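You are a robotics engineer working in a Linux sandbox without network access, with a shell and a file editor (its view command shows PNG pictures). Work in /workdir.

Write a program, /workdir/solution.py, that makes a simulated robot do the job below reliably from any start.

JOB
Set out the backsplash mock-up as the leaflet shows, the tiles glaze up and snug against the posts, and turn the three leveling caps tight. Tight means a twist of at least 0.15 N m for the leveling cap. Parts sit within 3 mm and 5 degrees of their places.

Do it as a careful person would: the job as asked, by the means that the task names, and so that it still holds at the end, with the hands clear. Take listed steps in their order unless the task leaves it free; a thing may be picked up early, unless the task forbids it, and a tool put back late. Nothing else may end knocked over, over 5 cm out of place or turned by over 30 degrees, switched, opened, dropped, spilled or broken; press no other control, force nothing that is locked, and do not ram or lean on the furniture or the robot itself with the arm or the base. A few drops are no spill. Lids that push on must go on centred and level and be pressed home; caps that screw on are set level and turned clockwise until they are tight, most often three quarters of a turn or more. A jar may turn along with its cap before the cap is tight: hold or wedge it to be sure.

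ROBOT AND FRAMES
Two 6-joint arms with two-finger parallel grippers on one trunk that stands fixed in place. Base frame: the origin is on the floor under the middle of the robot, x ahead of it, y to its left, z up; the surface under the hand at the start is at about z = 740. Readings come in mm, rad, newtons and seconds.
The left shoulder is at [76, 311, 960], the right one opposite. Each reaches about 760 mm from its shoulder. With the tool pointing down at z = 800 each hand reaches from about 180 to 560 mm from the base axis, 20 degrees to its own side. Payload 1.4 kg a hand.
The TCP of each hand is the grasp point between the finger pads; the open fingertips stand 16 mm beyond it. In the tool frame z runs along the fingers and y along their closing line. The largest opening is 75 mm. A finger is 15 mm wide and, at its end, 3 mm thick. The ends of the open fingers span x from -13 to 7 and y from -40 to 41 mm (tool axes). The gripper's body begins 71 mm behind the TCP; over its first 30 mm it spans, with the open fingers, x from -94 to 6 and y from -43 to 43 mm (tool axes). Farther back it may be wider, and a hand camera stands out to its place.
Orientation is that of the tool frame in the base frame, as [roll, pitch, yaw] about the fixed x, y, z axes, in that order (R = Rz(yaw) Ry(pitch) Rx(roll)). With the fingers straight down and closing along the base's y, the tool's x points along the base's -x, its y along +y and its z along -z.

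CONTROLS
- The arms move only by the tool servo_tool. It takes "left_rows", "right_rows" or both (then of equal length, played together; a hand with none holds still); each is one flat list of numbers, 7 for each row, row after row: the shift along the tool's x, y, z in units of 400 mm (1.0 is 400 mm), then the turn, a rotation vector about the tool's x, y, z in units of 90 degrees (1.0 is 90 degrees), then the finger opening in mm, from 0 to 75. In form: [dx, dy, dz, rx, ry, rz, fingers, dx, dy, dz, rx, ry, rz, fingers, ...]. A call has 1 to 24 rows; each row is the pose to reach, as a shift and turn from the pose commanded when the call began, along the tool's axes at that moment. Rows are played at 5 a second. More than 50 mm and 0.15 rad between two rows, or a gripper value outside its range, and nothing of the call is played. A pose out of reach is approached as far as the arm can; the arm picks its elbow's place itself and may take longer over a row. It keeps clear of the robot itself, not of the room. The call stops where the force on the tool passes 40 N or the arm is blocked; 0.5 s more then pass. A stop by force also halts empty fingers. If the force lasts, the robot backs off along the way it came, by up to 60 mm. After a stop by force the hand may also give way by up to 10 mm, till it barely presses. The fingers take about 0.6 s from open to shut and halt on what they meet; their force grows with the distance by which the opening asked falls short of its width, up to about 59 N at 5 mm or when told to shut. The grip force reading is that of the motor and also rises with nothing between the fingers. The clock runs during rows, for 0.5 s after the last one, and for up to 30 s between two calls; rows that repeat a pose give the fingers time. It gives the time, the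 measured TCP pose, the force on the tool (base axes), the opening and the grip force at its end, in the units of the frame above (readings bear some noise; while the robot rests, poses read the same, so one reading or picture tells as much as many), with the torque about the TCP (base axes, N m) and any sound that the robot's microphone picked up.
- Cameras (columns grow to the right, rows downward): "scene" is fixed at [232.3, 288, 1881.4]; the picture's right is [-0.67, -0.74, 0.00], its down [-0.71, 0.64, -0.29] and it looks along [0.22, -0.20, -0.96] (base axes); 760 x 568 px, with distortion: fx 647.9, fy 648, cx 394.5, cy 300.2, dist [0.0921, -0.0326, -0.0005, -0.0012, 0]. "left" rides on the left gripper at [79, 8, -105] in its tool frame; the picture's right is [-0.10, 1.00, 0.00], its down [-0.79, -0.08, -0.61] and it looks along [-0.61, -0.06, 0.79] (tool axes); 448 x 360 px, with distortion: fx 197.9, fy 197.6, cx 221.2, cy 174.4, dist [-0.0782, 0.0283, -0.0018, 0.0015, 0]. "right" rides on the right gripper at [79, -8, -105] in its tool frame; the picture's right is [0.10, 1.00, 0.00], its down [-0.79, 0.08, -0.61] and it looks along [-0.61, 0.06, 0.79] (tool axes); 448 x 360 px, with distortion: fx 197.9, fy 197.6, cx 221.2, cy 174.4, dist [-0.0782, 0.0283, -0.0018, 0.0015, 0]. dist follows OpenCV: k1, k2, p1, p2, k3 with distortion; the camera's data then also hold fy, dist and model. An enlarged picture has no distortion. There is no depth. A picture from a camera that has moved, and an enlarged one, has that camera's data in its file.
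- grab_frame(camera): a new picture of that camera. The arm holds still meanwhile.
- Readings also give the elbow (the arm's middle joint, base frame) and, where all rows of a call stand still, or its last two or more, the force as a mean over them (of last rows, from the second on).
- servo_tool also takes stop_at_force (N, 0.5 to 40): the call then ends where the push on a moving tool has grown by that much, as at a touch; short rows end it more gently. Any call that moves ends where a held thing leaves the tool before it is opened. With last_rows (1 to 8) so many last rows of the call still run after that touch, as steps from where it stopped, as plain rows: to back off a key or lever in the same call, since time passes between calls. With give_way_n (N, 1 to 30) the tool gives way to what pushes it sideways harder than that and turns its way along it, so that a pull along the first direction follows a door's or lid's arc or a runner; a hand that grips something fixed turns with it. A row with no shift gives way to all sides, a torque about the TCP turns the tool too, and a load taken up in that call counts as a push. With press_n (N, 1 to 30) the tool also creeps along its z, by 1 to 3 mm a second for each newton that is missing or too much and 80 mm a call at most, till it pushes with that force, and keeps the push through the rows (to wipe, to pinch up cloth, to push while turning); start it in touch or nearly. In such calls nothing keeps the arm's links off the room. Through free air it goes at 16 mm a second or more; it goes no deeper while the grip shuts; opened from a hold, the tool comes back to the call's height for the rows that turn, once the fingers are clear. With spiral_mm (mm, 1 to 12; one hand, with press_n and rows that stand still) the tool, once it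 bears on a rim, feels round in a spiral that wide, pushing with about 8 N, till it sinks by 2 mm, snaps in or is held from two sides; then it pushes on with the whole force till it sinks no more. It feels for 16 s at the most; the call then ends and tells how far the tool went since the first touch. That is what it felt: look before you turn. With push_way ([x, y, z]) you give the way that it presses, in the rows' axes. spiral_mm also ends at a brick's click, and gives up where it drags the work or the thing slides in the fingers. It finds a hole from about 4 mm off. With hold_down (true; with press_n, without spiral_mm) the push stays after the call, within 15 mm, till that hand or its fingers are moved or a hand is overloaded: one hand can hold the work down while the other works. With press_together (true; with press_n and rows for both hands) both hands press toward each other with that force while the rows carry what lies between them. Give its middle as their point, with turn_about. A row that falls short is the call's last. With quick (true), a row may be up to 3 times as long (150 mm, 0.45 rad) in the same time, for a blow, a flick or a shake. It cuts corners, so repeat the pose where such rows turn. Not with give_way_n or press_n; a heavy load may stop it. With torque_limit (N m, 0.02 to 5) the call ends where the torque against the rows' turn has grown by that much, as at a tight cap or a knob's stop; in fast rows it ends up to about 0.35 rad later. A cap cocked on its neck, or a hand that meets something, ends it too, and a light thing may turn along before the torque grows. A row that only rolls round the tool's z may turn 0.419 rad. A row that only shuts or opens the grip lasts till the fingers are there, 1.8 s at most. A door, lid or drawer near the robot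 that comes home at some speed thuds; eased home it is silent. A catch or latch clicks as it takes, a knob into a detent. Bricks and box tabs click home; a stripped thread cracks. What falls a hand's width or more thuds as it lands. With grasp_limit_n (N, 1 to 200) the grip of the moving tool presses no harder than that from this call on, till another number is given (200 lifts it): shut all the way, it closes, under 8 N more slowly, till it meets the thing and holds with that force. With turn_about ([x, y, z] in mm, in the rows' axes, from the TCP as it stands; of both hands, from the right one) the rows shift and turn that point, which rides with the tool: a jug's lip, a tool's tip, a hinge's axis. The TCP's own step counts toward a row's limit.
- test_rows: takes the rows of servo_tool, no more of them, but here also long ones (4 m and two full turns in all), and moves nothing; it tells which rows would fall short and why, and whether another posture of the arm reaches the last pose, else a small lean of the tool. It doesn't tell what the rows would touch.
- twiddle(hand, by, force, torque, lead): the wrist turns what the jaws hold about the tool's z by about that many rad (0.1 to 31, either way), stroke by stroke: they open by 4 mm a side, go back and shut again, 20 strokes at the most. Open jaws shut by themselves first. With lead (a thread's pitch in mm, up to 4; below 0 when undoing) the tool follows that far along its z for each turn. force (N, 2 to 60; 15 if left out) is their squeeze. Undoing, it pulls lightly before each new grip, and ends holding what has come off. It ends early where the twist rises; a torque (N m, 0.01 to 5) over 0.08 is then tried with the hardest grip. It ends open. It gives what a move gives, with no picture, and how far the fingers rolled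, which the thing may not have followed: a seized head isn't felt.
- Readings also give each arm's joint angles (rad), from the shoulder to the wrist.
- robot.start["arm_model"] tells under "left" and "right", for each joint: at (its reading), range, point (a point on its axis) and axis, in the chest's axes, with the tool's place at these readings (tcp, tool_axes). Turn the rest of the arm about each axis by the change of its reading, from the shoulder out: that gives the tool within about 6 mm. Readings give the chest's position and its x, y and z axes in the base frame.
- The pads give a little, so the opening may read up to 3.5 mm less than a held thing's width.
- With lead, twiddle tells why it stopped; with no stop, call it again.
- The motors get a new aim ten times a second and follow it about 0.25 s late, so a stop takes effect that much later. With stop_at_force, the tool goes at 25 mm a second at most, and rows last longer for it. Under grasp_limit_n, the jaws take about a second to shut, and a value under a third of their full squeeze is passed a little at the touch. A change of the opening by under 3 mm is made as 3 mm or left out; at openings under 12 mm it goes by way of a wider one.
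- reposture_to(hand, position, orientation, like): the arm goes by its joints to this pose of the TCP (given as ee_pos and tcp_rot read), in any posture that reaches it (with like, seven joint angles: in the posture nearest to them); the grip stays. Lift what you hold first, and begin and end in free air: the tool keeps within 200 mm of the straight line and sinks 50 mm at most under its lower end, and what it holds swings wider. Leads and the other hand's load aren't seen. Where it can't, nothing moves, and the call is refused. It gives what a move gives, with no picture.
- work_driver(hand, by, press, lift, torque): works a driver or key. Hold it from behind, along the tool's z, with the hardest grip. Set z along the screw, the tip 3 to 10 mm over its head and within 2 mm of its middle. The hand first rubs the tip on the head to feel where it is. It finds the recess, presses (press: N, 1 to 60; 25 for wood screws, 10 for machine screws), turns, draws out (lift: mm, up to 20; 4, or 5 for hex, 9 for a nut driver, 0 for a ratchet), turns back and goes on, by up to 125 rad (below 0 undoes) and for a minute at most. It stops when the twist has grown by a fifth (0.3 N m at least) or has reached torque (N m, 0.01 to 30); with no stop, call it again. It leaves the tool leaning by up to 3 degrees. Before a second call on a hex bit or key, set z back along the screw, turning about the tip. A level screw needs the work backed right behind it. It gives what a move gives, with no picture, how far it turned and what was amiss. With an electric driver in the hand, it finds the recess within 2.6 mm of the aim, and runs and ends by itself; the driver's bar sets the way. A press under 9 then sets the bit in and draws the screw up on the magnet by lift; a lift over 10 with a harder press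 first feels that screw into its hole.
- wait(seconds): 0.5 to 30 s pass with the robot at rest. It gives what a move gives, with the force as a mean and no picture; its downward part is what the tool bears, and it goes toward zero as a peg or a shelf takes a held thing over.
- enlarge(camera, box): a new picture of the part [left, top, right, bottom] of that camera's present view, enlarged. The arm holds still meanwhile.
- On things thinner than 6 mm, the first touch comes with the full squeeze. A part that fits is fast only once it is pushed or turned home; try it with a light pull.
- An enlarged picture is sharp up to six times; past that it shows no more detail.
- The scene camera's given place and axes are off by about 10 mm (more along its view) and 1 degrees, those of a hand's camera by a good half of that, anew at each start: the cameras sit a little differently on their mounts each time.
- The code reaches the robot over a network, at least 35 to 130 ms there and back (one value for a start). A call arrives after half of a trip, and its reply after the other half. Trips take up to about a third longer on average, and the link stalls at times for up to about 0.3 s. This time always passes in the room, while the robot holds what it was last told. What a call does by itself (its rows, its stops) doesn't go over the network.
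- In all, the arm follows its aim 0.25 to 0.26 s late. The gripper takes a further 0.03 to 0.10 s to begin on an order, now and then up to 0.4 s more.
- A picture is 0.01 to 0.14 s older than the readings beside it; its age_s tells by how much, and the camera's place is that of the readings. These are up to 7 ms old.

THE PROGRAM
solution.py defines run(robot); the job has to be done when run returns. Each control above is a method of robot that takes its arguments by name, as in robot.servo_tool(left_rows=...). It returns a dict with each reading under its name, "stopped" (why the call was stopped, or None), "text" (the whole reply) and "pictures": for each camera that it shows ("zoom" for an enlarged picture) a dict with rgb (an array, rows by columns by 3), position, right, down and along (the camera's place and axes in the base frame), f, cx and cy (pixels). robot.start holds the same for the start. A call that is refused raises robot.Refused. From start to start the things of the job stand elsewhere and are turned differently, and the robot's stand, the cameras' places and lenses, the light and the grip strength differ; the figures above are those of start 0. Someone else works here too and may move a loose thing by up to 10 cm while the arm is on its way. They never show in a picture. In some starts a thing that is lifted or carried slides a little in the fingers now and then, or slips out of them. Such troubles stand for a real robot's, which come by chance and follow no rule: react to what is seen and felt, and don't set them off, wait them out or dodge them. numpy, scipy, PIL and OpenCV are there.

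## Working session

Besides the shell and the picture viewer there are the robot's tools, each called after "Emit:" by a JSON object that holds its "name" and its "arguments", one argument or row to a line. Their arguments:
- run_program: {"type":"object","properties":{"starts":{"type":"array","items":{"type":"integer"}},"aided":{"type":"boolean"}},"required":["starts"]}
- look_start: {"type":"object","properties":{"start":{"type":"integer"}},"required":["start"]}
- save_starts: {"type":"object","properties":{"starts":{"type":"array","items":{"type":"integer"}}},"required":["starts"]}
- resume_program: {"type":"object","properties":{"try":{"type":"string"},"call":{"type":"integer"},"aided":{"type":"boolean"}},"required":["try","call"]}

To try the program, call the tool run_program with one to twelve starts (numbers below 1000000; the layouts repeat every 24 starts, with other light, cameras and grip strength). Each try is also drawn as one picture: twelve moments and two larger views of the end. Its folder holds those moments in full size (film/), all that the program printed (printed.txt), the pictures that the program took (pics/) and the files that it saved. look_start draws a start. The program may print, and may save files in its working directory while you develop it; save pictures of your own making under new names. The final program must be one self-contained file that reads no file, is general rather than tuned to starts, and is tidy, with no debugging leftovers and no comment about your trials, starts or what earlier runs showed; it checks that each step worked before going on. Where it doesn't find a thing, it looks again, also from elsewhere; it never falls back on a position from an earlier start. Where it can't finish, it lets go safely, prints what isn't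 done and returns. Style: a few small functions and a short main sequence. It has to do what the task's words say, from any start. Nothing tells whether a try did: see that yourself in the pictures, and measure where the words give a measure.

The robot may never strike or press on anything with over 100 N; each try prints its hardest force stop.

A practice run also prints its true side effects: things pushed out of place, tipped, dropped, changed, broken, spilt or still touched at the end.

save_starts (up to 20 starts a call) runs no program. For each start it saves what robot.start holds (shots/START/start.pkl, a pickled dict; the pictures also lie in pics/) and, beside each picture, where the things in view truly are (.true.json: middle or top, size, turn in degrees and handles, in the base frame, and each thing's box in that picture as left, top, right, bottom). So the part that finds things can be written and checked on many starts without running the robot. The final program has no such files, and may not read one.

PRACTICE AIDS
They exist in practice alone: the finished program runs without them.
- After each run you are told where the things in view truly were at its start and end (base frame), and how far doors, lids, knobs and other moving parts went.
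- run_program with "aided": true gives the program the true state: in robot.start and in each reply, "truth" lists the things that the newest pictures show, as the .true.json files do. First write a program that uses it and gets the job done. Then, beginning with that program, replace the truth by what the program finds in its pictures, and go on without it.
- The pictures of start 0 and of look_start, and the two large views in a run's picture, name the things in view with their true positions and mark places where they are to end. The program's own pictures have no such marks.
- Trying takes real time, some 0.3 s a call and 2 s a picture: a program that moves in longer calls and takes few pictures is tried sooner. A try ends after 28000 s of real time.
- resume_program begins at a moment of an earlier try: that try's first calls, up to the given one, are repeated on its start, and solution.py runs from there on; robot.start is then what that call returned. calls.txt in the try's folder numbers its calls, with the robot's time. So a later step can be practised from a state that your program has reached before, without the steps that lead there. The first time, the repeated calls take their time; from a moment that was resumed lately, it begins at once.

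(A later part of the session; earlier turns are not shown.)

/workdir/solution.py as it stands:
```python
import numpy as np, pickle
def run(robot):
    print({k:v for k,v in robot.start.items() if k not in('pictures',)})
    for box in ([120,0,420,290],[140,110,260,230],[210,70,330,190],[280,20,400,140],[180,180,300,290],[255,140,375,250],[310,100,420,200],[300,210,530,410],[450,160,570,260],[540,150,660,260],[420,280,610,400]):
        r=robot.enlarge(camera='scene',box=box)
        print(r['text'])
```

```bash
mkdir -p /workdir/dev && cd /workdir/dev && cat > kin0.py <<'EOF'
import numpy as np, pickle, time
from scipy.spatial.transform import Rotation as Rot
np.set_printoptions(precision=3,suppress=True,linewidth=170)
J=[0,1,3,4,5,6]
def pose(R,p):
    T=np.eye(4);T[:3,:3]=R;T[:3,3]=p;return T
def rotv(v): return Rot.from_rotvec(v).as_matrix()
def logR(R): return Rot.from_matrix(R).as_rotvec()
def Rz(a): return rotv([0,0,a])
def Ry(a): return rotv([0,a,0])
def Rx(a): return rotv([a,0,0])
DOWN=np.diag([-1.,1,-1])
class Kin:
    def __init__(s,start,side):
        m=start['arm_model'][side]
        C=np.array(start['chest axes']).T; c=np.array(start['chest position'])
        s.at=np.array(m['at'])[J]; s.rng=np.array(m['range'])[J]
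        s.pt=np.array(m['point'])[J]@C.T+c; s.ax=np.array(m['axis'])[J]@C.T
        s.ax/=np.linalg.norm(s.ax,axis=1)[:,None]
        s.T0=pose(Rot.from_matrix(C@np.array(m['tool_axes']).T).as_matrix(),C@np.array(m['tcp'])+c)
    def fk(s,q,jac=False):
        T=np.eye(4);A=[];P=[]
        for i in range(6):
            A.append(T[:3,:3]@s.ax[i]);P.append(T[:3,:3]@s.pt[i]+T[:3,3])
            R=rotv(s.ax[i]*(q[i]-s.at[i]));T=T@pose(R,s.pt[i]-R@s.pt[i])
        T=T@s.T0
        if not jac: return T
        A=np.array(A);P=np.array(P)
        return T,np.vstack([np.cross(A,T[:3,3]-P).T,A.T])
    def ik(s,T,q):
        q=np.array(q,float);W=np.array([1,1,1,200,200,200.])
        for _ in range(60):
            F,Jm=s.fk(q,True);e=np.r_[T[:3,3]-F[:3,3],logR(T[:3,:3]@F[:3,:3].T)]*W
            if np.linalg.norm(e)<.01:break
            Jm=Jm*W[:,None];d=np.linalg.solve(Jm.T@Jm+25*np.eye(6),Jm.T@e)
            q=np.clip(q+d/max(1,np.abs(d).max()/.3),s.rng[:,0],s.rng[:,1])
        return q,np.linalg.norm(e)
def read_pose(r,side): return pose(Rot.from_euler('xyz',r[side+'_tcp_rot']).as_matrix(),r[side+'_ee_pos'])
def read_q(r,side): return np.array(r[side+'_joint angles'])[J]
class Arm0:
    def __init__(s,robot,side,log):
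        s.robot=robot;s.side=side;s.kin=Kin(robot.start,side);s.cmd=read_pose(robot.start,side);s.w=75.;s.log=log;s.r=robot.start
    def go(s,T,w=None,step=40,hold=0,**kw):
        w=s.w if w is None else w
        d=T[:3,3]-s.cmd[:3,3];rv=logR(s.cmd[:3,:3].T@T[:3,:3])
        n=int(max(1,np.ceil(np.linalg.norm(d)/step),np.ceil(np.linalg.norm(rv)/.14)))
        path=[pose(s.cmd[:3,:3]@rotv(rv*k/n),s.cmd[:3,3]+d*k/n) for k in range(1,n+1)]+[T]*hold
        for i in range(0,len(path),24):
            rows=[]
            for P in path[i:i+24]:
                D=np.linalg.inv(s.cmd)@P;rows+=list(D[:3,3]/400)+list(logR(D[:3,:3])/(np.pi/2))+[w]
            s.r=s.robot.servo_tool(**{s.side+'_rows':[float(x) for x in rows]},**kw);s.cmd=P
            s.log.append(('go',s.side,P,w,s.r))
        s.w=w
        M=read_pose(s.r,s.side);q=read_q(s.r,s.side);qc,e=s.kin.ik(s.cmd,q)
        print(s.side,'t',s.r['time'],'cmd',s.cmd[:3,3],'err',M[:3,3]-s.cmd[:3,3],np.degrees(logR(M[:3,:3]@s.cmd[:3,:3].T)),'dq',np.degrees(q-qc),'fk',s.kin.fk(q)[:3,3]-M[:3,3],'F',s.r[s.side+'_contact_force'],s.r['stopped'])
        return s.r
    def pic(s,box=None,cam=None):
        cam=cam or s.side
        r=s.robot.grab_frame(camera=cam) if box is None else s.robot.enlarge(camera=cam,box=[int(b) for b in box])
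        s.log.append(('pic',cam,box,r,s.r));return r
    def aim(s,p,yaw=0,lean=0):
        p=np.array(p,float);b=s.kin.pt[0];az=np.arctan2(p[1]-b[1],p[0]-b[0])
        return pose(Rz(az)@Ry(-np.radians(lean))@Rz(np.radians(yaw))@DOWN,p)
    def zoom(s,p,k):
        M=read_pose(s.r,s.side);c=s.robot.start['pictures'][s.side]
        C=np.linalg.inv(read_pose(s.robot.start,s.side))@pose(np.array([c['right'],c['down'],c['along']]).T,c['position'])
        x=(np.linalg.inv(M@C)@np.r_[p,1])[:3];u=np.array([c['cx'],c['cy']])+c['f']*x[:2]/x[2]
        h=np.array([224,180])/k;u=np.clip(u,h,np.array([448,360])-h)
        return s.pic(np.r_[u-h,u+h])
EOF
cat > e1.py <<'EOF'
def run(robot):
    log=[]
    R=Arm0(robot,'right',log);L=Arm0(robot,'left',log)
    r=R.go(R.cmd.copy());print(r['text'],r.keys(),r['pictures'].keys())
    L.go(L.cmd.copy())
    # spacer
    sp=np.array([308,-391,752.])
    R.go(R.aim(sp+[0,0,150]));R.go(R.aim(sp+[0,0,50]));r=R.pic();print(r['text'],r.keys());r=R.zoom(sp,3);print(r['text'],{k:(v if k!='rgb' else v.shape) for k,v in r['pictures']['zoom'].items()})
    R.go(R.aim(sp+[0,0,50],yaw=-60));R.pic();R.zoom(sp,3)
    R.go(R.aim(sp+[0,0,50],yaw=-10,lean=25));R.pic();R.zoom(sp,3)
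    R.go(R.aim(sp+[0,0,150]))
    cap=np.array([391,-272,757.])
    R.go(R.aim(cap+[0,0,100]));R.go(R.aim(cap+[0,0,50],lean=25));R.pic();R.zoom(cap,3)
    post=np.array([468,-72,775.])
    R.go(R.aim(post+[0,0,100],lean=15));R.pic()
    R.go(R.aim(post+[0,0,55],lean=25));R.pic();R.zoom(post,3)
    R.go(R.aim(post+[0,0,55],lean=15,yaw=-40));R.pic();R.zoom(post,3)
    R.go(R.aim(post+[0,0,55],lean=15,yaw=60));R.pic();R.zoom(post,3)
    pin=np.array([405,-127,765.])
    R.go(R.aim(pin+[0,0,55],lean=25));R.pic();R.zoom(pin,3)
    R.go(R.aim([330,-230,810],lean=20));R.pic();R.zoom([271,-240,745],3)
    for w in (75,50,25,0):
        R.go(R.cmd,w=w,hold=3);print(R.r['right_width'],R.r['right_grip_force']);R.pic();R.pic([112,90,336,270])
    pickle.dump((robot.start,log),open('log.pkl','wb'))
EOF
cat kin0.py e1.py > ../solution.py
```

```text
(no output)
```

Emit:
{"name": "run_program", "arguments": {
  "starts": [0]
}}

```text
start 0: the program ran to its end; ended at 34 s after 46 calls; force stops 0; side effects: none; picture: runs/004_start0/film.png
truly, at the start (base frame, mm): tile mock-up board middle [477.0, 31.0, 769.0], turned -95.0 degrees; cream half tile middle [697.0, -362.0, 745.0], turned -111.0 degrees; teal subway tile middle [284.0, 285.0, 745.0], turned -13.0 degrees; teal subway tile middle [610.0, 473.0, 745.0], turned -100.0 degrees; cream half tile middle [477.0, -342.0, 745.0], turned -80.0 degrees; teal subway tile middle [642.0, 271.0, 745.0], turned 9.0 degrees; cream subway tile middle [499.0, 312.0, 745.0], turned -57.0 degrees; teal subway tile middle [496.0, 516.0, 745.0], turned -154.0 degrees; joint spacer middle [687.0, -270.0, 752.0], turned -119.0 degrees; joint spacer middle [308.0, -391.0, 752.0], turned 157.0 degrees;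 edge trim middle [307.0, -77.0, 745.0], turned -102.0 degrees; leveling cap middle [391.0, -272.0, 757.0], turned 101.0 degrees; leveling cap middle [388.0, -363.0, 757.0], turned 162.0 degrees; leveling cap middle [407.0, -437.0, 757.0], turned -70.0 degrees
truly, at the end (base frame, mm): tile mock-up board middle [477.0, 31.0, 769.0], turned -95.0 degrees; cream half tile middle [697.0, -362.0, 745.0], turned -111.0 degrees; teal subway tile middle [284.0, 285.0, 745.0], turned -13.0 degrees; teal subway tile middle [610.0, 473.0, 745.0], turned -100.0 degrees; cream half tile middle [477.0, -342.0, 745.0], turned -80.0 degrees; teal subway tile middle [642.0, 271.0, 745.0], turned 9.0 degrees; cream subway tile middle [499.0, 312.0, 745.0], turned -57.0 degrees; teal subway tile middle [496.0, 516.0, 745.0], turned -154.0 degrees; joint spacer middle [687.0, -270.0, 752.0], turned -119.0 degrees; joint spacer middle [308.0, -391.0, 752.0], turned 157.0 degrees; edge trim middle [307.0, -77.0, 745.0], turned -102.0 degrees; leveling cap middle [391.0, -272.0, 757.0], turned 101.0 degrees; leveling cap middle [388.0, -363.0, 757.0], turned 162.0 degrees; leveling cap middle [407.0, -437.0, 757.0], turned -70.0 degrees
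 9.1 cmd [ 308. -391.  802.] err [-0.7 -1.3  0.3] [ 0.24   0.61  -0.993] dq [-0.272  0.178 -0.543  1.091  0.405  0.693] fk [-0.819 -0.136 -0.029] F [-0.3, 0.3, 0.9] None
right t 10.8 cmd [ 308. -391.  902.] err [-1.   2.9  1.2] [ 0.293 -0.293 -0.72 ] dq [ 0.145 -0.745  0.561 -0.071 -0.387  0.915] fk [-0.074  0.149 -0.007] F [-5.6, 0.9, -1.2] None
right t 12.3 cmd [ 391. -272.  857.] err [-2.5 -0.7  4.1] [ 0.582  0.334 -0.415] dq [-0.417 -0.603  0.018  0.903 -0.616  0.113] fk [-0.267 -0.06  -0.174] F [-6.4, -0.8, -0.2] None
right t 13.7 cmd [ 391. -272.  807.] err [2.8 1.2 0. ] [ 0.28   0.789 -0.027] dq [-0.017  0.964 -1.553  1.441 -0.273  0.17 ] fk [-0.352 -0.166 -0.139] F [6.8, -0.6, -1.9] None
right t 15.8 cmd [468. -72. 875.] err [ 1.7 -2.2  4.7] [ 0.051 -0.508 -0.996] dq [-0.201 -0.625  0.036  0.036  0.415  0.686] fk [-0.069  0.452  0.004] F [-9.3, -5.1, -1.0] None
right t 17.0 cmd [468. -72. 830.] err [ 2.3 -1.7 -6.1] [-0.351  0.81  -0.618] dq [-0.316  1.404 -1.197  0.587  0.129  0.4  ] fk [0.282 0.106 0.528] F [8.7, 4.4, -1.1] None
right t 19.1 cmd [468. -72. 830.] err [0.3 1.  2.8] [-0.184 -0.63   0.597] dq [ 0.246 -0.437  0.142 -0.171  0.301 -0.484] fk [-0.115  0.017 -0.175] F [-6.4, -2.2, -1.2] None
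right t 22.6 cmd [468. -72. 830.] err [-0.2 -1.2 -5.7] [-0.036  0.933 -0.882] dq [-0.157  1.126 -0.727  0.487 -0.276  0.793] fk [-0.545  0.541 -0.239] F [2.9, 0.9, 0.4] None
right t 25.1 cmd [ 405. -127.  820.] err [-1.2  2.7 -4.1] [-0.353  0.742  0.723] dq [ 0.365  1.038 -0.562  0.376 -0.101 -0.173] fk [-0.293 -0.518 -0.339] F [2.3, 0.7, -0.7] None
right t 26.8 cmd [ 330. -230.  810.] err [3.5 2.3 0.3] [-0.046  0.524 -0.157] dq [ 0.266  1.025 -1.402  0.87   0.128  0.514] fk [-0.227 -0.073 -0.052] F [3.5, 2.2, -0.9] None
right t 28.5 cmd [ 330. -230.  810.] err [3.3 2.1 0.2] [-0.179  0.609 -0.195] dq [ 0.266  1.025 -1.402  0.87   0.186  0.514] fk [ 0.016 -0.034  0.048] F [2.7, 1.6, -1.1] None
75.0 0.0
right t 30.4 cmd [ 330. -230.  810.] err [ 1.8  1.9 -0.7] [-0.16   0.495 -0.199] dq [ 0.266  0.911 -1.001  0.698  0.186  0.514] fk [-0.28  -0.307  0.016] F [2.9, 0.7, -0.9] None
50.1 0.1
right t 32.3 cmd [ 330. -230.  810.] err [ 1.8  1.7 -0.7] [-0.06   0.58  -0.271] dq [ 0.209  0.911 -1.001  0.698  0.128  0.514] fk [-0.251 -0.218  0.016] F [2.3, 1.6, -0.9] None
24.9 0.1
right t 34.2 cmd [ 330. -230.  810.] err [ 2.   1.7 -0.4] [-0.107  0.509 -0.294] dq [ 0.266  0.853 -0.887  0.584  0.128  0.514] fk [-0.707  0.005 -0.394] F [2.5, 1.1, -1.7] None
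0.0 45.3
```

```bash
cd /workdir; ls runs; cat runs/003*/printed.txt; ls runs/003*/ runs/003*/pics
```

```text
002_start0
004_start0cat: 'runs/003*/printed.txt': No such file or directory
ls: cannot access 'runs/003*/': No such file or directory
ls: cannot access 'runs/003*/pics': No such file or directory
```

```bash
cd /workdir; head -40 runs/004*/printed.txt | cut -c1-700; ls runs/004*/ runs/004*/pics | tr '\n' ' '; cat > dev/mont.py <<'EOF'
import sys,numpy as np
from PIL import Image,ImageDraw
def mont(files,out,cols=3,scale=1):
    ims=[Image.open(f).convert('RGB') for f in files]
    w,h=ims[0].size;w=int(w*scale);h=int(h*scale)
    M=Image.new('RGB',(w*cols,h*((len(ims)+cols-1)//cols)))
    for i,(im,f) in enumerate(zip(ims,files)):
        im=im.resize((w,h),Image.LANCZOS);ImageDraw.Draw(im).text((3,3),f.split('/')[-1],fill=(255,255,0));M.paste(im,(w*(i%cols),h*(i//cols)))
    M.save(out)
if __name__=='__main__': mont(sys.argv[4:],sys.argv[1],int(sys.argv[2]),float(sys.argv[3]))
EOF
f=($(ls runs/004*/pics/*.png | tail -n +4)); python3 dev/mont.py /tmp/a.png 4 1 ${f[@]:0:12}; python3 dev/mont.py /tmp/b.png 4 1 ${f[@]:12:16}
```

```text
right t 0.8 cmd [ 266.7 -455.2  981.7] err [0.2 0.1 0. ] [0. 0. 0.] dq [ 0.026  0.04   0.016  0.002 -0.023  0.08 ] fk [-0.146  0.146 -0.235] F [-0.4, -0.7, -0.1] None
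time: 0.8
left_ee_pos: [258.6, 471.5, 990.1]
left_tcp_rot: [3.126, -0.003, -3.14]
left_contact_force: [-0.3, 0.1, 0.2]
left_mean force: [-0.27, 0.05, -0.09]
left_ft_torque: [0.02, -0.02, 0.0]
left_width: 75.0
left_grip_force: 0.1
left_joint angles: [-0.607, 0.087, 0.0, 1.695, 1.353, 1.587, -0.606]
left_elbow: [94.9, 325.1, 1223.0]
right_ee_pos: [266.9, -455.1, 981.7]
right_tcp_rot: [-3.124, -0.003, 3.135]
right_contact_force: [-0.4, -0.7, -0.1]
right_mean force: [0.08, -0.1, 0.07]
right_ft_torque: [0.01, 0.02, 0.01]
right_width: 75.0
right_grip_force: 0.0
right_joint angles: [-0.545, 0.082, 0.0, 1.735, 1.319, 1.587, -0.538]
right_elbow: [96.0, -322.2, 1223.1]
right joints allow a turn about the tool's z of: [2.793, -1.571]
chest position: [-0.1, 0.2, 960.0]
chest axes: [[1.0, 0.0, 0.0], [0.0, 1.0, 0.0], [0.0, 0.0, 1.0]] dict_keys(['stopped', 'text', 'time', 'left_ee_pos', 'left_tcp_rot', 'left_contact_force', 'left_mean force', 'left_ft_torque', 'left_width', 'left_grip_force', 'left_joint angles', 'left_elbow', 'right_ee_pos', 'right_tcp_rot', 'right_contact_force', 'right_mean force', 'right_ft_torque', 'right_width', 'right_grip_force', 'right_joint angles', 'right_elbow', "right joints allow a turn about the tool's z of", 'chest position', 'chest axes', 'pictures']) dict_keys([])
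left t 1.7 cmd [258.6 471.5 990.1] err [0. 0. 0.] [-0.    -0.    -0.115] dq [ 0.039 -0.106  0.091 -0.006  0.098 -0.125] fk [-0.375 -0.033  0.145] F [-0.9, 0.0, 0.0] None
right t 2.9 cmd [ 308. -391.  902.] err [ 0.1 -2.9  5.1] [-0.605 -0.389  0.251] dq [-0.256 -0.745 -0.471  0.616  0.415 -0.575] fk [-0.404 -0.002  0.177] F [0.2, -1.0, 2.8] None
right t 4.1 cmd [ 308. -391.  802.] err [ 4.6 -2.5  4.3] [-0.605 -0.39   0.366] dq [ 0.031 -0.208 -0.951  0.675  0.415 -0.288] fk [-0.905 -0.223 -0.391] F [0.4, -0.9, 2.3] None
taken dict_keys(['stopped', 'text', 'taken', 'pictures'])
2.91 times; it has an f, cx and cy of its own {'position': array([ 234.7, -373.3,  911.1]), 'right': array([ 0.245,  0.97 , -0.008]), 'down': array([ 0.761, -0.187,  0.621]), 'along': array([ 0.6  , -0.158, -0.784]), 'f': 575.1, 'cx': 217.7, 'cy': 318.1, 'age_s': 0.039, 'rgb': (358, 448, 3)}
right t 6.6 cmd [ 308. -391.  802.] err [ 0.8  0.5 -1.6] [0.195 0.535 0.667] dq [ 0.218  0.912 -0.579  0.386  0.131 -0.398] fk [-0.942  0.061 -0.538] F [5.2, -2.3, -1.1] None
right t 9.1 cmd [ 308. -391.  802.] err [-0.7 -1.3  0.3] [ 0.24   0.61  -0.993] dq [-0.272  0.178 -0.543  1.091  0.405  0.693] fk [-0.819 -0.136 -0.029] F [-0.3, 0.3, 0.9] None
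right t 10.8 cmd [ 308. -391.  902.] err [-1.   2.9  1.2] [ 0.293 -0.293 -0.72 ] dq [ 0.145 -0.745  0.561 -0.071 -0.387  0.915] fk [-0.074  0.149 -0.007] F [-5.6, 0.9, -1.2] None
right t 12.3 cmd [ 391. -272.  857.] err [-2.5 -0.7  4.1] [ 0.582  0.334 -0.415] dq [-0.417 -0.603  0.018  0.903 -0.616  0.113] fk [-0.267 -0.06  -0.174] F [-6.4, -0.8, -0.2] None
right t 13.7 cmd [ 391. -272.  807.] err [2.8 1.2 0. ] [ 0.28   0.789 -0.027] dq [-0.017  0.964 -1.553  1.441 -0.273  0.17 ] fk [-0.352 -0.166 -0.139] F [6.8, -0.6, -1.9] None
right t 15.8 cmd [468. -72. 875.] err [ 1.7 -2.2  4.7] [ 0.051 -0.508 -0.996] dq [-0.201 -0.625  0.036  0.036  0.415  0.686] fk [-0.069  0.452  0.004] F [-9.3, -5.1, -1.0] None
right t 17.0 cmd [468. -72. 830.] err [ 2.3 -1.7 -6.1] [-0.351  0.81  -0.618] dq [-0.316  1.404 -1.197  0.587  0.129  0.4  ] fk [0.282 0.106 0.528] F [8.7, 4.4, -1.1] None
right t 19.1 cmd [468. -72. 830.] err [0.3 1.  2.8] [-0.184 -0.63   0.597] dq [ 0.246 -0.437  0.142 -0.171  0.301 -0.484] fk [-0.115  0.017 -0.175] F [-6.4, -2.2, -1.2] None
right t 22.6 cmd [468. -72. 830.] err [-0.2 -1.2 -5.7] [-0.036  0.933 -0.882] dq [-0.157  1.126 -0.727  0.487 -0.276  0.793] fk [-0.545  0.541 -0.239] F [2.9, 0.9, 0.4] None
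right t 25.1 cmd [ 405. -127.  820.] err [-1.2  2.7 -4.1] [-0.353  0.742  0.723] dq [ 0.365  1.038 -0.562  0.376 -0.101 -0.173] fk [-0.293 -0.518 -0.339] F [2.3, 0.7, -0.7] None
right t 26.8 cmd [ 330. -230.  810.] err [3.5 2.3 0.3] [-0.046  0.524 -0.157] dq [ 0.266  1.025 -1.402  0.87   0.128  0.514] fk [-0.227 -0.073 -0.052] F [3.5, 2.2, -0.9] None
right t 28.5 cmd [ 330. -230.  810.] err [3.3 2.1 0.2] [-0.179  0.609 -0.195] dq [ 0.266  1.025 -1.402  0.87   0.186  0.514] fk [ 0.016 -0.034  0.048] F [2.7, 1.6, -1.1] None
runs/004_start0/: calls.txt film film.png log.pkl pics printed.txt solution.py  runs/004_start0/pics: 000_left.json 000_left.png 000_right.json 000_right.png 000_scene.json 000_scene.png 005_right.json 005_right.png 006_zoom.json 006_zoom.png 009_right.json 009_right.png 010_zoom.json 010_zoom.png 012_right.json 012_right.png 013_zoom.json 013_zoom.png 018_right.json 018_right.png 019_zoom.json 019_zoom.png 021_right.json 021_right.png 023_right.json 023_right.png 024_zoom.json 024_zoom.png 027_right.json 027_right.png 028_zoom.json 028_zoom.png 030_right.json 030_right.png 031_zoom.json 031_zoom.png 034_right.json 034_right.png 035_zoom.json 035_zoom.png 037_right.json 037_right.png 038_zoom.json 038_zoom.png 040_right.json 040_right.png 041_zoom.json 041_zoom.png 044_right.json 044_right.png 045_zoom.json 045_zoom.png 047_right.json 047_right.png 048_zoom.json 048_zoom.png 050_right.json 050_right.png 051_zoom.json 051_zoom.png 
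```

View /tmp/a.png

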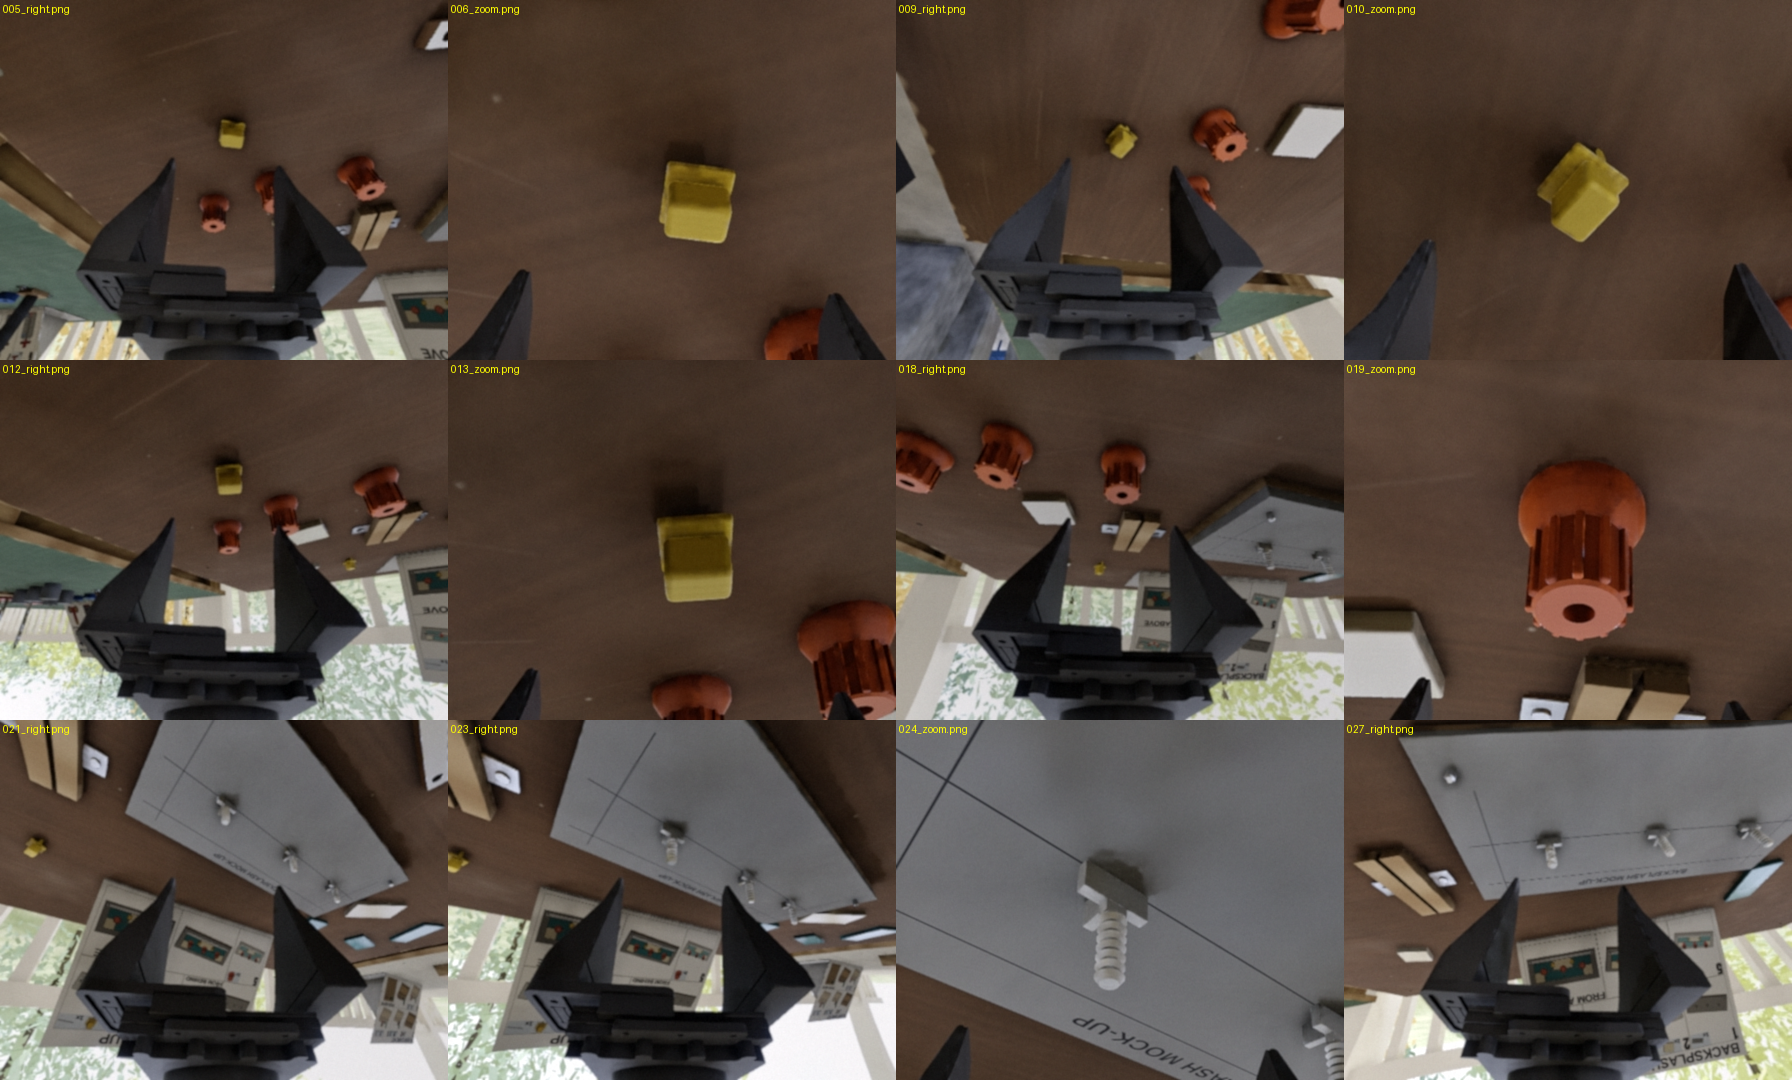

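View /tmp/b.png

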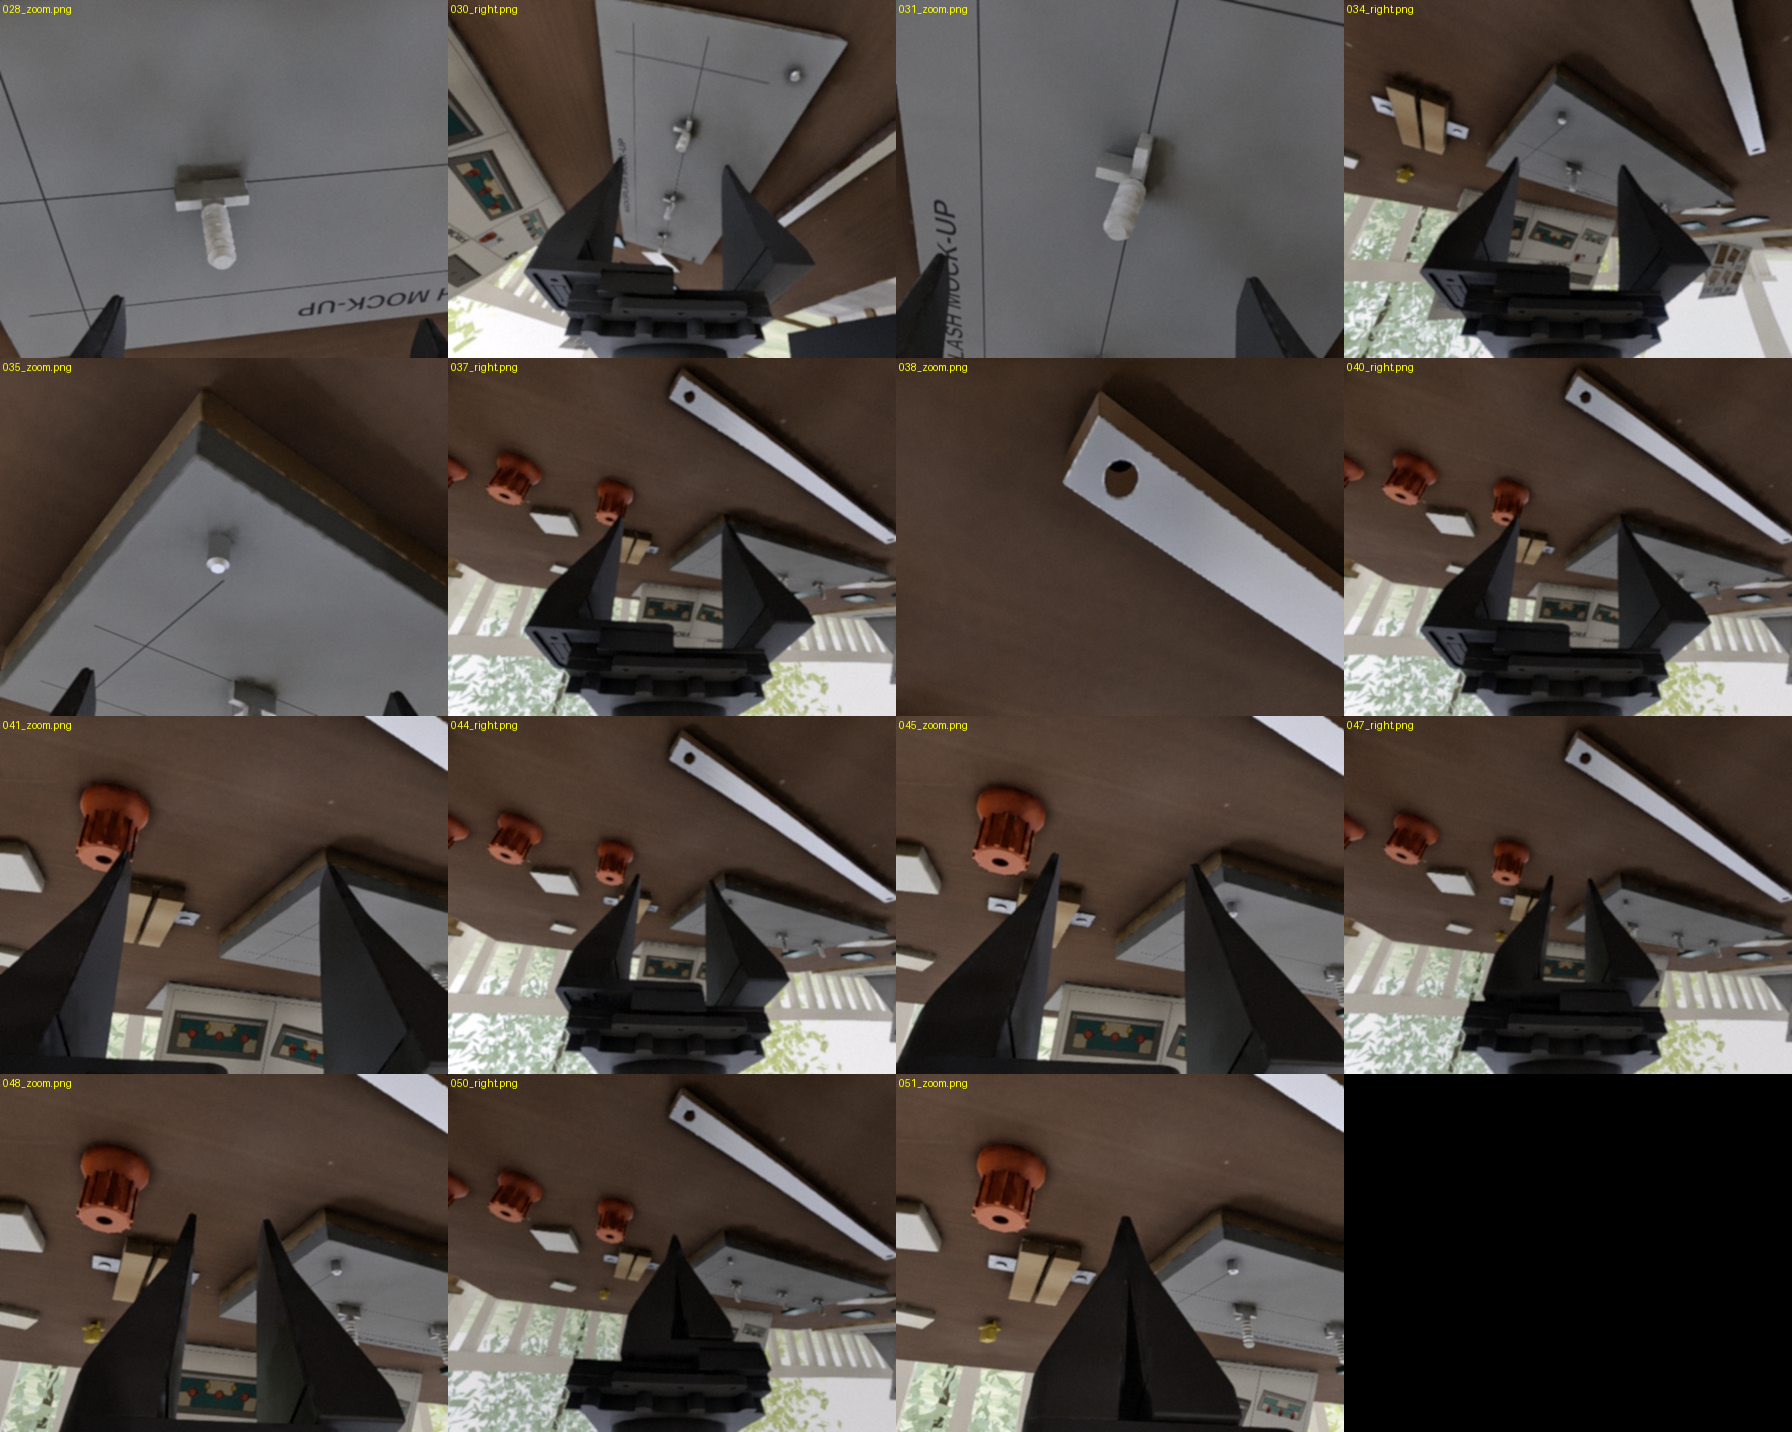

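View /workdir/runs/004_start0/film.png

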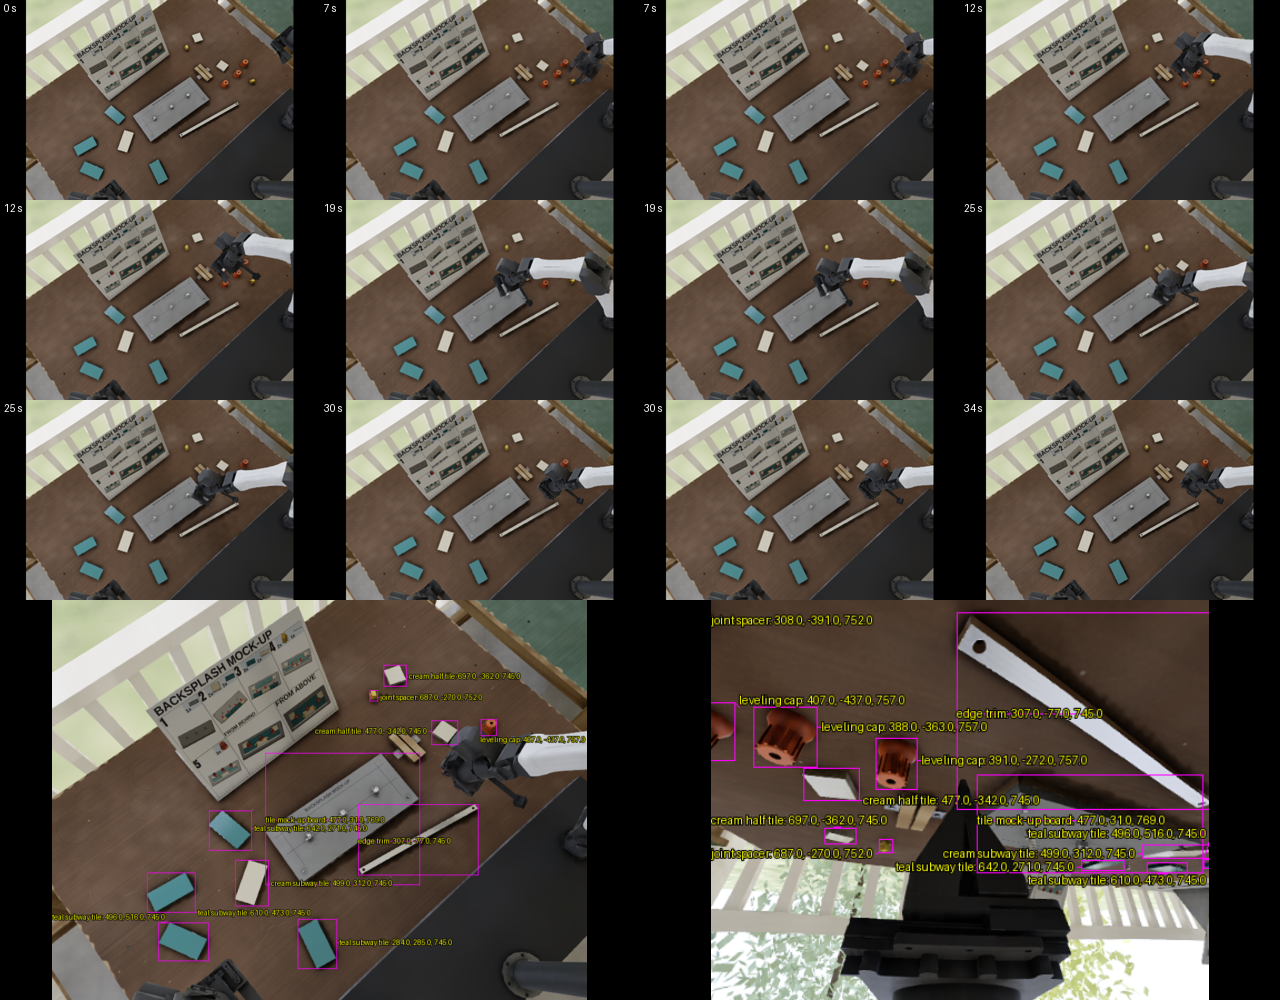

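```bash
cd /workdir/dev && cat >> kin0.py <<'EOF'
def goq(A,q,w=None):
    q0,_=A.kin.ik(A.cmd,read_q(A.r,A.side));w=A.w if w is None else w
    n=1
    while True:
        path=[A.kin.fk(q0+(q-q0)*k/n) for k in range(n+1)]
        if all(np.linalg.norm(a[:3,3]-b[:3,3])<45 and np.linalg.norm(logR(a[:3,:3].T@b[:3,:3]))<.14 for a,b in zip(path,path[1:])):break
        n+=1
    path=path[1:]
    for i in range(0,len(path),24):
        rows=[]
        for P in path[i:i+24]:
            D=np.linalg.inv(A.cmd)@P;rows+=list(D[:3,3]/400)+list(logR(D[:3,:3])/(np.pi/2))+[w]
        A.r=A.robot.servo_tool(**{A.side+'_rows':[float(x) for x in rows]});A.cmd=P
        A.log.append(('go',A.side,P,w,A.r))
    print(A.side,'q',q,'dq',np.degrees(read_q(A.r,A.side)-q),A.r[A.side+'_ee_pos'],A.r['stopped'])
def proj(c,P):
    x=(np.atleast_2d(P)-c['position'])@np.array([c['right'],c['down'],c['along']]).T
    return np.array([c['cx'],c['cy']])+c['f']*x[:,:2]/x[:,2:]
EOF
cat > e2.py <<'EOF'
def run(robot):
    log=[]
    R=Arm0(robot,'right',log);L=Arm0(robot,'left',log)
    b=robot.start['truth'][0];c=robot.start['pictures']['scene']
    for A in (R,L):
        goq(A,np.array([-0.6,-1.0,2.6,0.6,1.57,0]))
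    R.pic([0,0,760,568],'scene')
    B=np.array(b['centre']);a=np.radians(b['yaw']);ex=np.array([np.cos(a),np.sin(a),0])
    u=proj(c,B)[0];R.pic([u[0]-130,u[1]-97,u[0]+130,u[1]+97],'scene')
    for k in (-125,0,125):
        u=proj(c,B+ex*k)[0];R.pic([u[0]-63,u[1]-47,u[0]+63,u[1]+47],'scene')
    pickle.dump((robot.start,log),open('log.pkl','wb'))
EOF
cat kin0.py e2.py > ../solution.py; python3 - <<'EOF'
import pickle
exec(open('/workdir/dev/kin0.py').read())
d=pickle.load(open('/workdir/shots/0/start.pkl','rb'))
K=Kin(d,'right')
for q in ([-0.6,-1.0,2.6,0.6,1.57,0],[0,0,1.57,1.53,1.57,0]):
    print(K.fk(np.array(q)))
EOF
```

```text
[[  -0.486    0.565    0.667  235.459]
 [   0.333    0.825   -0.456 -419.987]
 [  -0.808    0.      -0.589  978.474]
 [   0.       0.       0.       1.   ]]
[[  -0.999    0.       0.041  290.763]
 [   0.       1.       0.001 -299.812]
 [  -0.041    0.001   -0.999 1042.256]
 [   0.       0.       0.       1.   ]]
```

Emit:
{"name": "run_program", "arguments": {
  "starts": [0,3,10],
  "aided": true
}}

```text
start 0: the program ran to its end; ended at 5 s after 7 calls; force stops 0; side effects: none; picture: runs/005_start0/film.png
truly, at the start (base frame, mm): tile mock-up board middle [477.0, 31.0, 769.0], turned -95.0 degrees; cream half tile middle [697.0, -362.0, 745.0], turned -111.0 degrees; teal subway tile middle [284.0, 285.0, 745.0], turned -13.0 degrees; teal subway tile middle [610.0, 473.0, 745.0], turned -100.0 degrees; cream half tile middle [477.0, -342.0, 745.0], turned -80.0 degrees; teal subway tile middle [642.0, 271.0, 745.0], turned 9.0 degrees; cream subway tile middle [499.0, 312.0, 745.0], turned -57.0 degrees; teal subway tile middle [496.0, 516.0, 745.0], turned -154.0 degrees; joint spacer middle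 [687.0, -270.0, 752.0], turned -119.0 degrees; joint spacer middle [308.0, -391.0, 752.0], turned 157.0 degrees; edge trim middle [307.0, -77.0, 745.0], turned -102.0 degrees; leveling cap middle [391.0, -272.0, 757.0], turned 101.0 degrees; leveling cap middle [388.0, -363.0, 757.0], turned 162.0 degrees; leveling cap middle [407.0, -437.0, 757.0], turned -70.0 degrees
truly, at the end (base frame, mm): tile mock-up board middle [477.0, 31.0, 769.0], turned -95.0 degrees; cream half tile middle [697.0, -362.0, 745.0], turned -111.0 degrees; teal subway tile middle [284.0, 285.0, 745.0], turned -13.0 degrees; teal subway tile middle [610.0, 473.0, 745.0], turned -100.0 degrees; cream half tile middle [477.0, -342.0, 745.0], turned -80.0 degrees; teal subway tile middle [642.0, 271.0, 745.0], turned 9.0 degrees; cream subway tile middle [499.0, 312.0, 745.0], turned -57.0 degrees; teal subway tile middle [496.0, 516.0, 745.0], turned -154.0 degrees; joint spacer middle [687.0, -270.0, 752.0], turned -119.0 degrees; joint spacer middle [308.0, -391.0, 752.0], turned 157.0 degrees; edge trim middle [307.0, -77.0, 745.0], turned -102.0 degrees; leveling cap middle [391.0, -272.0, 757.0], turned 101.0 degrees; leveling cap middle [388.0, -363.0, 757.0], turned 162.0 degrees; leveling cap middle [407.0, -437.0, 757.0], turned -70.0 degrees
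right q [-0.6  -1.    2.6   0.6   1.57  0.  ] dq [ 0.974  7.678 -6.646  5.615  1.031 -4.412] [234.5, -422.5, 984.2] None
left q [-0.6  -1.    2.6   0.6   1.57  0.  ] dq [-0.745  7.219 -6.589  5.615 -0.057 -5.099] [231.9, 425.4, 985.3] None

start 3: the program ran to its end; ended at 5 s after 7 calls; force stops 0; side effects: none; picture: runs/005_start3/film.png
truly, at the start (base frame, mm): tile mock-up board middle [425.0, -186.0, 769.0], turned 16.0 degrees; cream half tile middle [732.0, -585.0, 745.0], turned 57.0 degrees; teal subway tile middle [346.0, 7.0, 745.0], turned -175.0 degrees; teal subway tile middle [618.0, 244.0, 745.0], turned 87.0 degrees; cream half tile middle [542.0, -626.0, 745.0], turned -133.0 degrees; teal subway tile middle [693.0, 39.0, 745.0], turned 28.0 degrees; cream subway tile middle [520.0, 47.0, 745.0], turned -85.0 degrees; teal subway tile middle [500.0, 254.0, 745.0], turned -144.0 degrees; joint spacer middle [382.0, -364.0, 752.0], turned -115.0 degrees; joint spacer middle [506.0, -367.0, 752.0], turned 67.0 degrees; edge trim middle [713.0, -209.0, 745.0], turned 86.0 degrees; leveling cap middle [263.0, -405.0, 757.0], turned 106.0 degrees; leveling cap middle [327.0, -387.0, 757.0], turned 153.0 degrees; leveling cap middle [388.0, -415.0, 757.0], turned -15.0 degrees
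truly, at the end (base frame, mm): tile mock-up board middle [425.0, -186.0, 769.0], turned 16.0 degrees; cream half tile middle [732.0, -585.0, 745.0], turned 57.0 degrees; teal subway tile middle [346.0, 7.0, 745.0], turned -175.0 degrees; teal subway tile middle [618.0, 244.0, 745.0], turned 87.0 degrees; cream half tile middle [542.0, -626.0, 745.0], turned -133.0 degrees; teal subway tile middle [693.0, 39.0, 745.0], turned 28.0 degrees; cream subway tile middle [520.0, 47.0, 745.0], turned -85.0 degrees; teal subway tile middle [500.0, 254.0, 745.0], turned -144.0 degrees; joint spacer middle [382.0, -364.0, 752.0], turned -115.0 degrees; joint spacer middle [506.0, -367.0, 752.0], turned 67.0 degrees; edge trim middle [713.0, -209.0, 745.0], turned 86.0 degrees; leveling cap middle [263.0, -405.0, 757.0], turned 106.0 degrees; leveling cap middle [327.0, -387.0, 757.0], turned 153.0 degrees; leveling cap middle [388.0, -415.0, 757.0], turned -15.0 degrees
right q [-0.6  -1.    2.6   0.6   1.57  0.  ] dq [ 4.297  8.995 -7.162  5.099 -0.745 -0.917] [248.2, -407.4, 984.4] None
left q [-0.6  -1.    2.6   0.6   1.57  0.  ] dq [ 2.349  8.48  -6.589  5.5   -0.344 -2.922] [240.6, 414.3, 981.3] None

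start 10: the program ran to its end; ended at 6 s after 7 calls; force stops 0; side effects: none; picture: runs/005_start10/film.png
truly, at the start (base frame, mm): tile mock-up board middle [490.0, 67.0, 769.0], turned -86.0 degrees; cream half tile middle [558.0, -303.0, 745.0], turned -12.0 degrees; teal subway tile middle [263.0, 313.0, 745.0], turned 67.0 degrees; teal subway tile middle [531.0, 530.0, 745.0], turned 90.0 degrees; cream half tile middle [459.0, -288.0, 745.0], turned -105.0 degrees; teal subway tile middle [640.0, 420.0, 745.0], turned 48.0 degrees; cream subway tile middle [467.0, 392.0, 745.0], turned -73.0 degrees; teal subway tile middle [242.0, 531.0, 745.0], turned -76.0 degrees; joint spacer middle [262.0, -175.0, 752.0], turned 74.0 degrees; joint spacer middle [721.0, -322.0, 752.0], turned 0.0 degrees; edge trim middle [632.0, 18.0, 745.0], turned -84.0 degrees; leveling cap middle [335.0, -44.0, 757.0], turned -132.0 degrees; leveling cap middle [385.0, -198.0, 757.0], turned 158.0 degrees; leveling cap middle [347.0, -313.0, 757.0], turned -55.0 degrees
truly, at the end (base frame, mm): tile mock-up board middle [490.0, 67.0, 769.0], turned -86.0 degrees; cream half tile middle [558.0, -303.0, 745.0], turned -12.0 degrees; teal subway tile middle [263.0, 313.0, 745.0], turned 67.0 degrees; teal subway tile middle [531.0, 530.0, 745.0], turned 90.0 degrees; cream half tile middle [459.0, -288.0, 745.0], turned -105.0 degrees; teal subway tile middle [640.0, 420.0, 745.0], turned 48.0 degrees; cream subway tile middle [467.0, 392.0, 745.0], turned -73.0 degrees; teal subway tile middle [242.0, 531.0, 745.0], turned -76.0 degrees; joint spacer middle [262.0, -175.0, 752.0], turned 74.0 degrees; joint spacer middle [721.0, -322.0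, 752.0], turned 0.0 degrees; edge trim middle [632.0, 18.0, 745.0], turned -84.0 degrees; leveling cap middle [335.0, -44.0, 757.0], turned -132.0 degrees; leveling cap middle [385.0, -198.0, 757.0], turned 158.0 degrees; leveling cap middle [347.0, -313.0, 757.0], turned -55.0 degrees
right q [-0.6  -1.    2.6   0.6   1.57  0.  ] dq [ 7.506  7.277 -6.188  4.011  0.63   4.412] [254.4, -396.9, 986.2] None
left q [-0.6  -1.    2.6   0.6   1.57  0.  ] dq [ 6.704  9.282 -7.162  5.615 -0.057  1.604] [251.4, 398.8, 981.9] None
```

```bash
cd /workdir; python3 - <<'EOF'
import pickle
s,log=pickle.load(open('runs/005_start10/log.pkl','rb'))
print(log[0][4]['text'])
EOF
cat runs/005_start10/calls.txt; python3 dev/mont.py /tmp/a.png 3 0.8 runs/005_start{0,3,10}/pics/003_zoom.png runs/005_start{0,3,10}/pics/004_zoom.png  runs/005_start{0,3,10}/pics/005_zoom.png
```

```text
time: 3.0
left_ee_pos: [308.4, 244.8, 962.5]
left_tcp_rot: [-3.131, 0.004, 3.138]
left_contact_force: [-0.5, 1.0, -0.9]
left_ft_torque: [-0.03, 0.0, -0.02]
left_width: 74.9
left_grip_force: 0.1
left_joint angles: [0.182, 0.094, 0.0, 1.796, 1.246, 1.56, 0.178]
left_elbow: [104.2, 291.9, 1223.1]
right_ee_pos: [254.4, -396.9, 986.2]
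right_tcp_rot: [3.063, 0.848, 2.555]
right_contact_force: [0.8, 0.1, 1.8]
right_ft_torque: [0.07, 0.03, 0.01]
right_width: 74.9
right_grip_force: 0.0
right_joint angles: [-0.469, -0.873, 0.0, 2.492, 0.67, 1.581, 0.077]
right_elbow: [-103.0, -217.0, 1130.1]
right hand out of reach, approached as far as the arm can: row 12 (row 12: the arm would meet the robot's body; short by 30.0 mm and 0.122 rad)
right joints allow a turn about the tool's z of: [2.094, -2.269]
chest position: [0.2, 0.0, 960.1]
chest axes: [[1.0, 0.0, 0.0], [0.0, 1.0, 0.0], [0.0, 0.0, 1.0]]
1 3.0 s servo_tool
2 5.2 s servo_tool
3 5.3 s enlarge
4 5.4 s enlarge
5 5.5 s enlarge
6 5.5 s enlarge
7 5.6 s enlargeTraceback (most recent call last):
  File "/workdir/dev/mont.py", line 10, in <module>
    if __name__=='__main__': mont(sys.argv[4:],sys.argv[1],int(sys.argv[2]),float(sys.argv[3]))
                             ~~~~^^^^^^^^^^^^^^^^^^^^^^^^^^^^^^^^^^^^^^^^^^^^^^^^^^^^^^^^^^^^^^
  File "/workdir/dev/mont.py", line 4, in mont
    ims=[Image.open(f).convert('RGB') for f in files]
         ~~~~~~~~~~^^^
    fp = builtins.open(filename, "rb")
FileNotFoundError: [Errno 2] No such file or directory: 'runs/005_start10/pics/003_zoom.png'
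```

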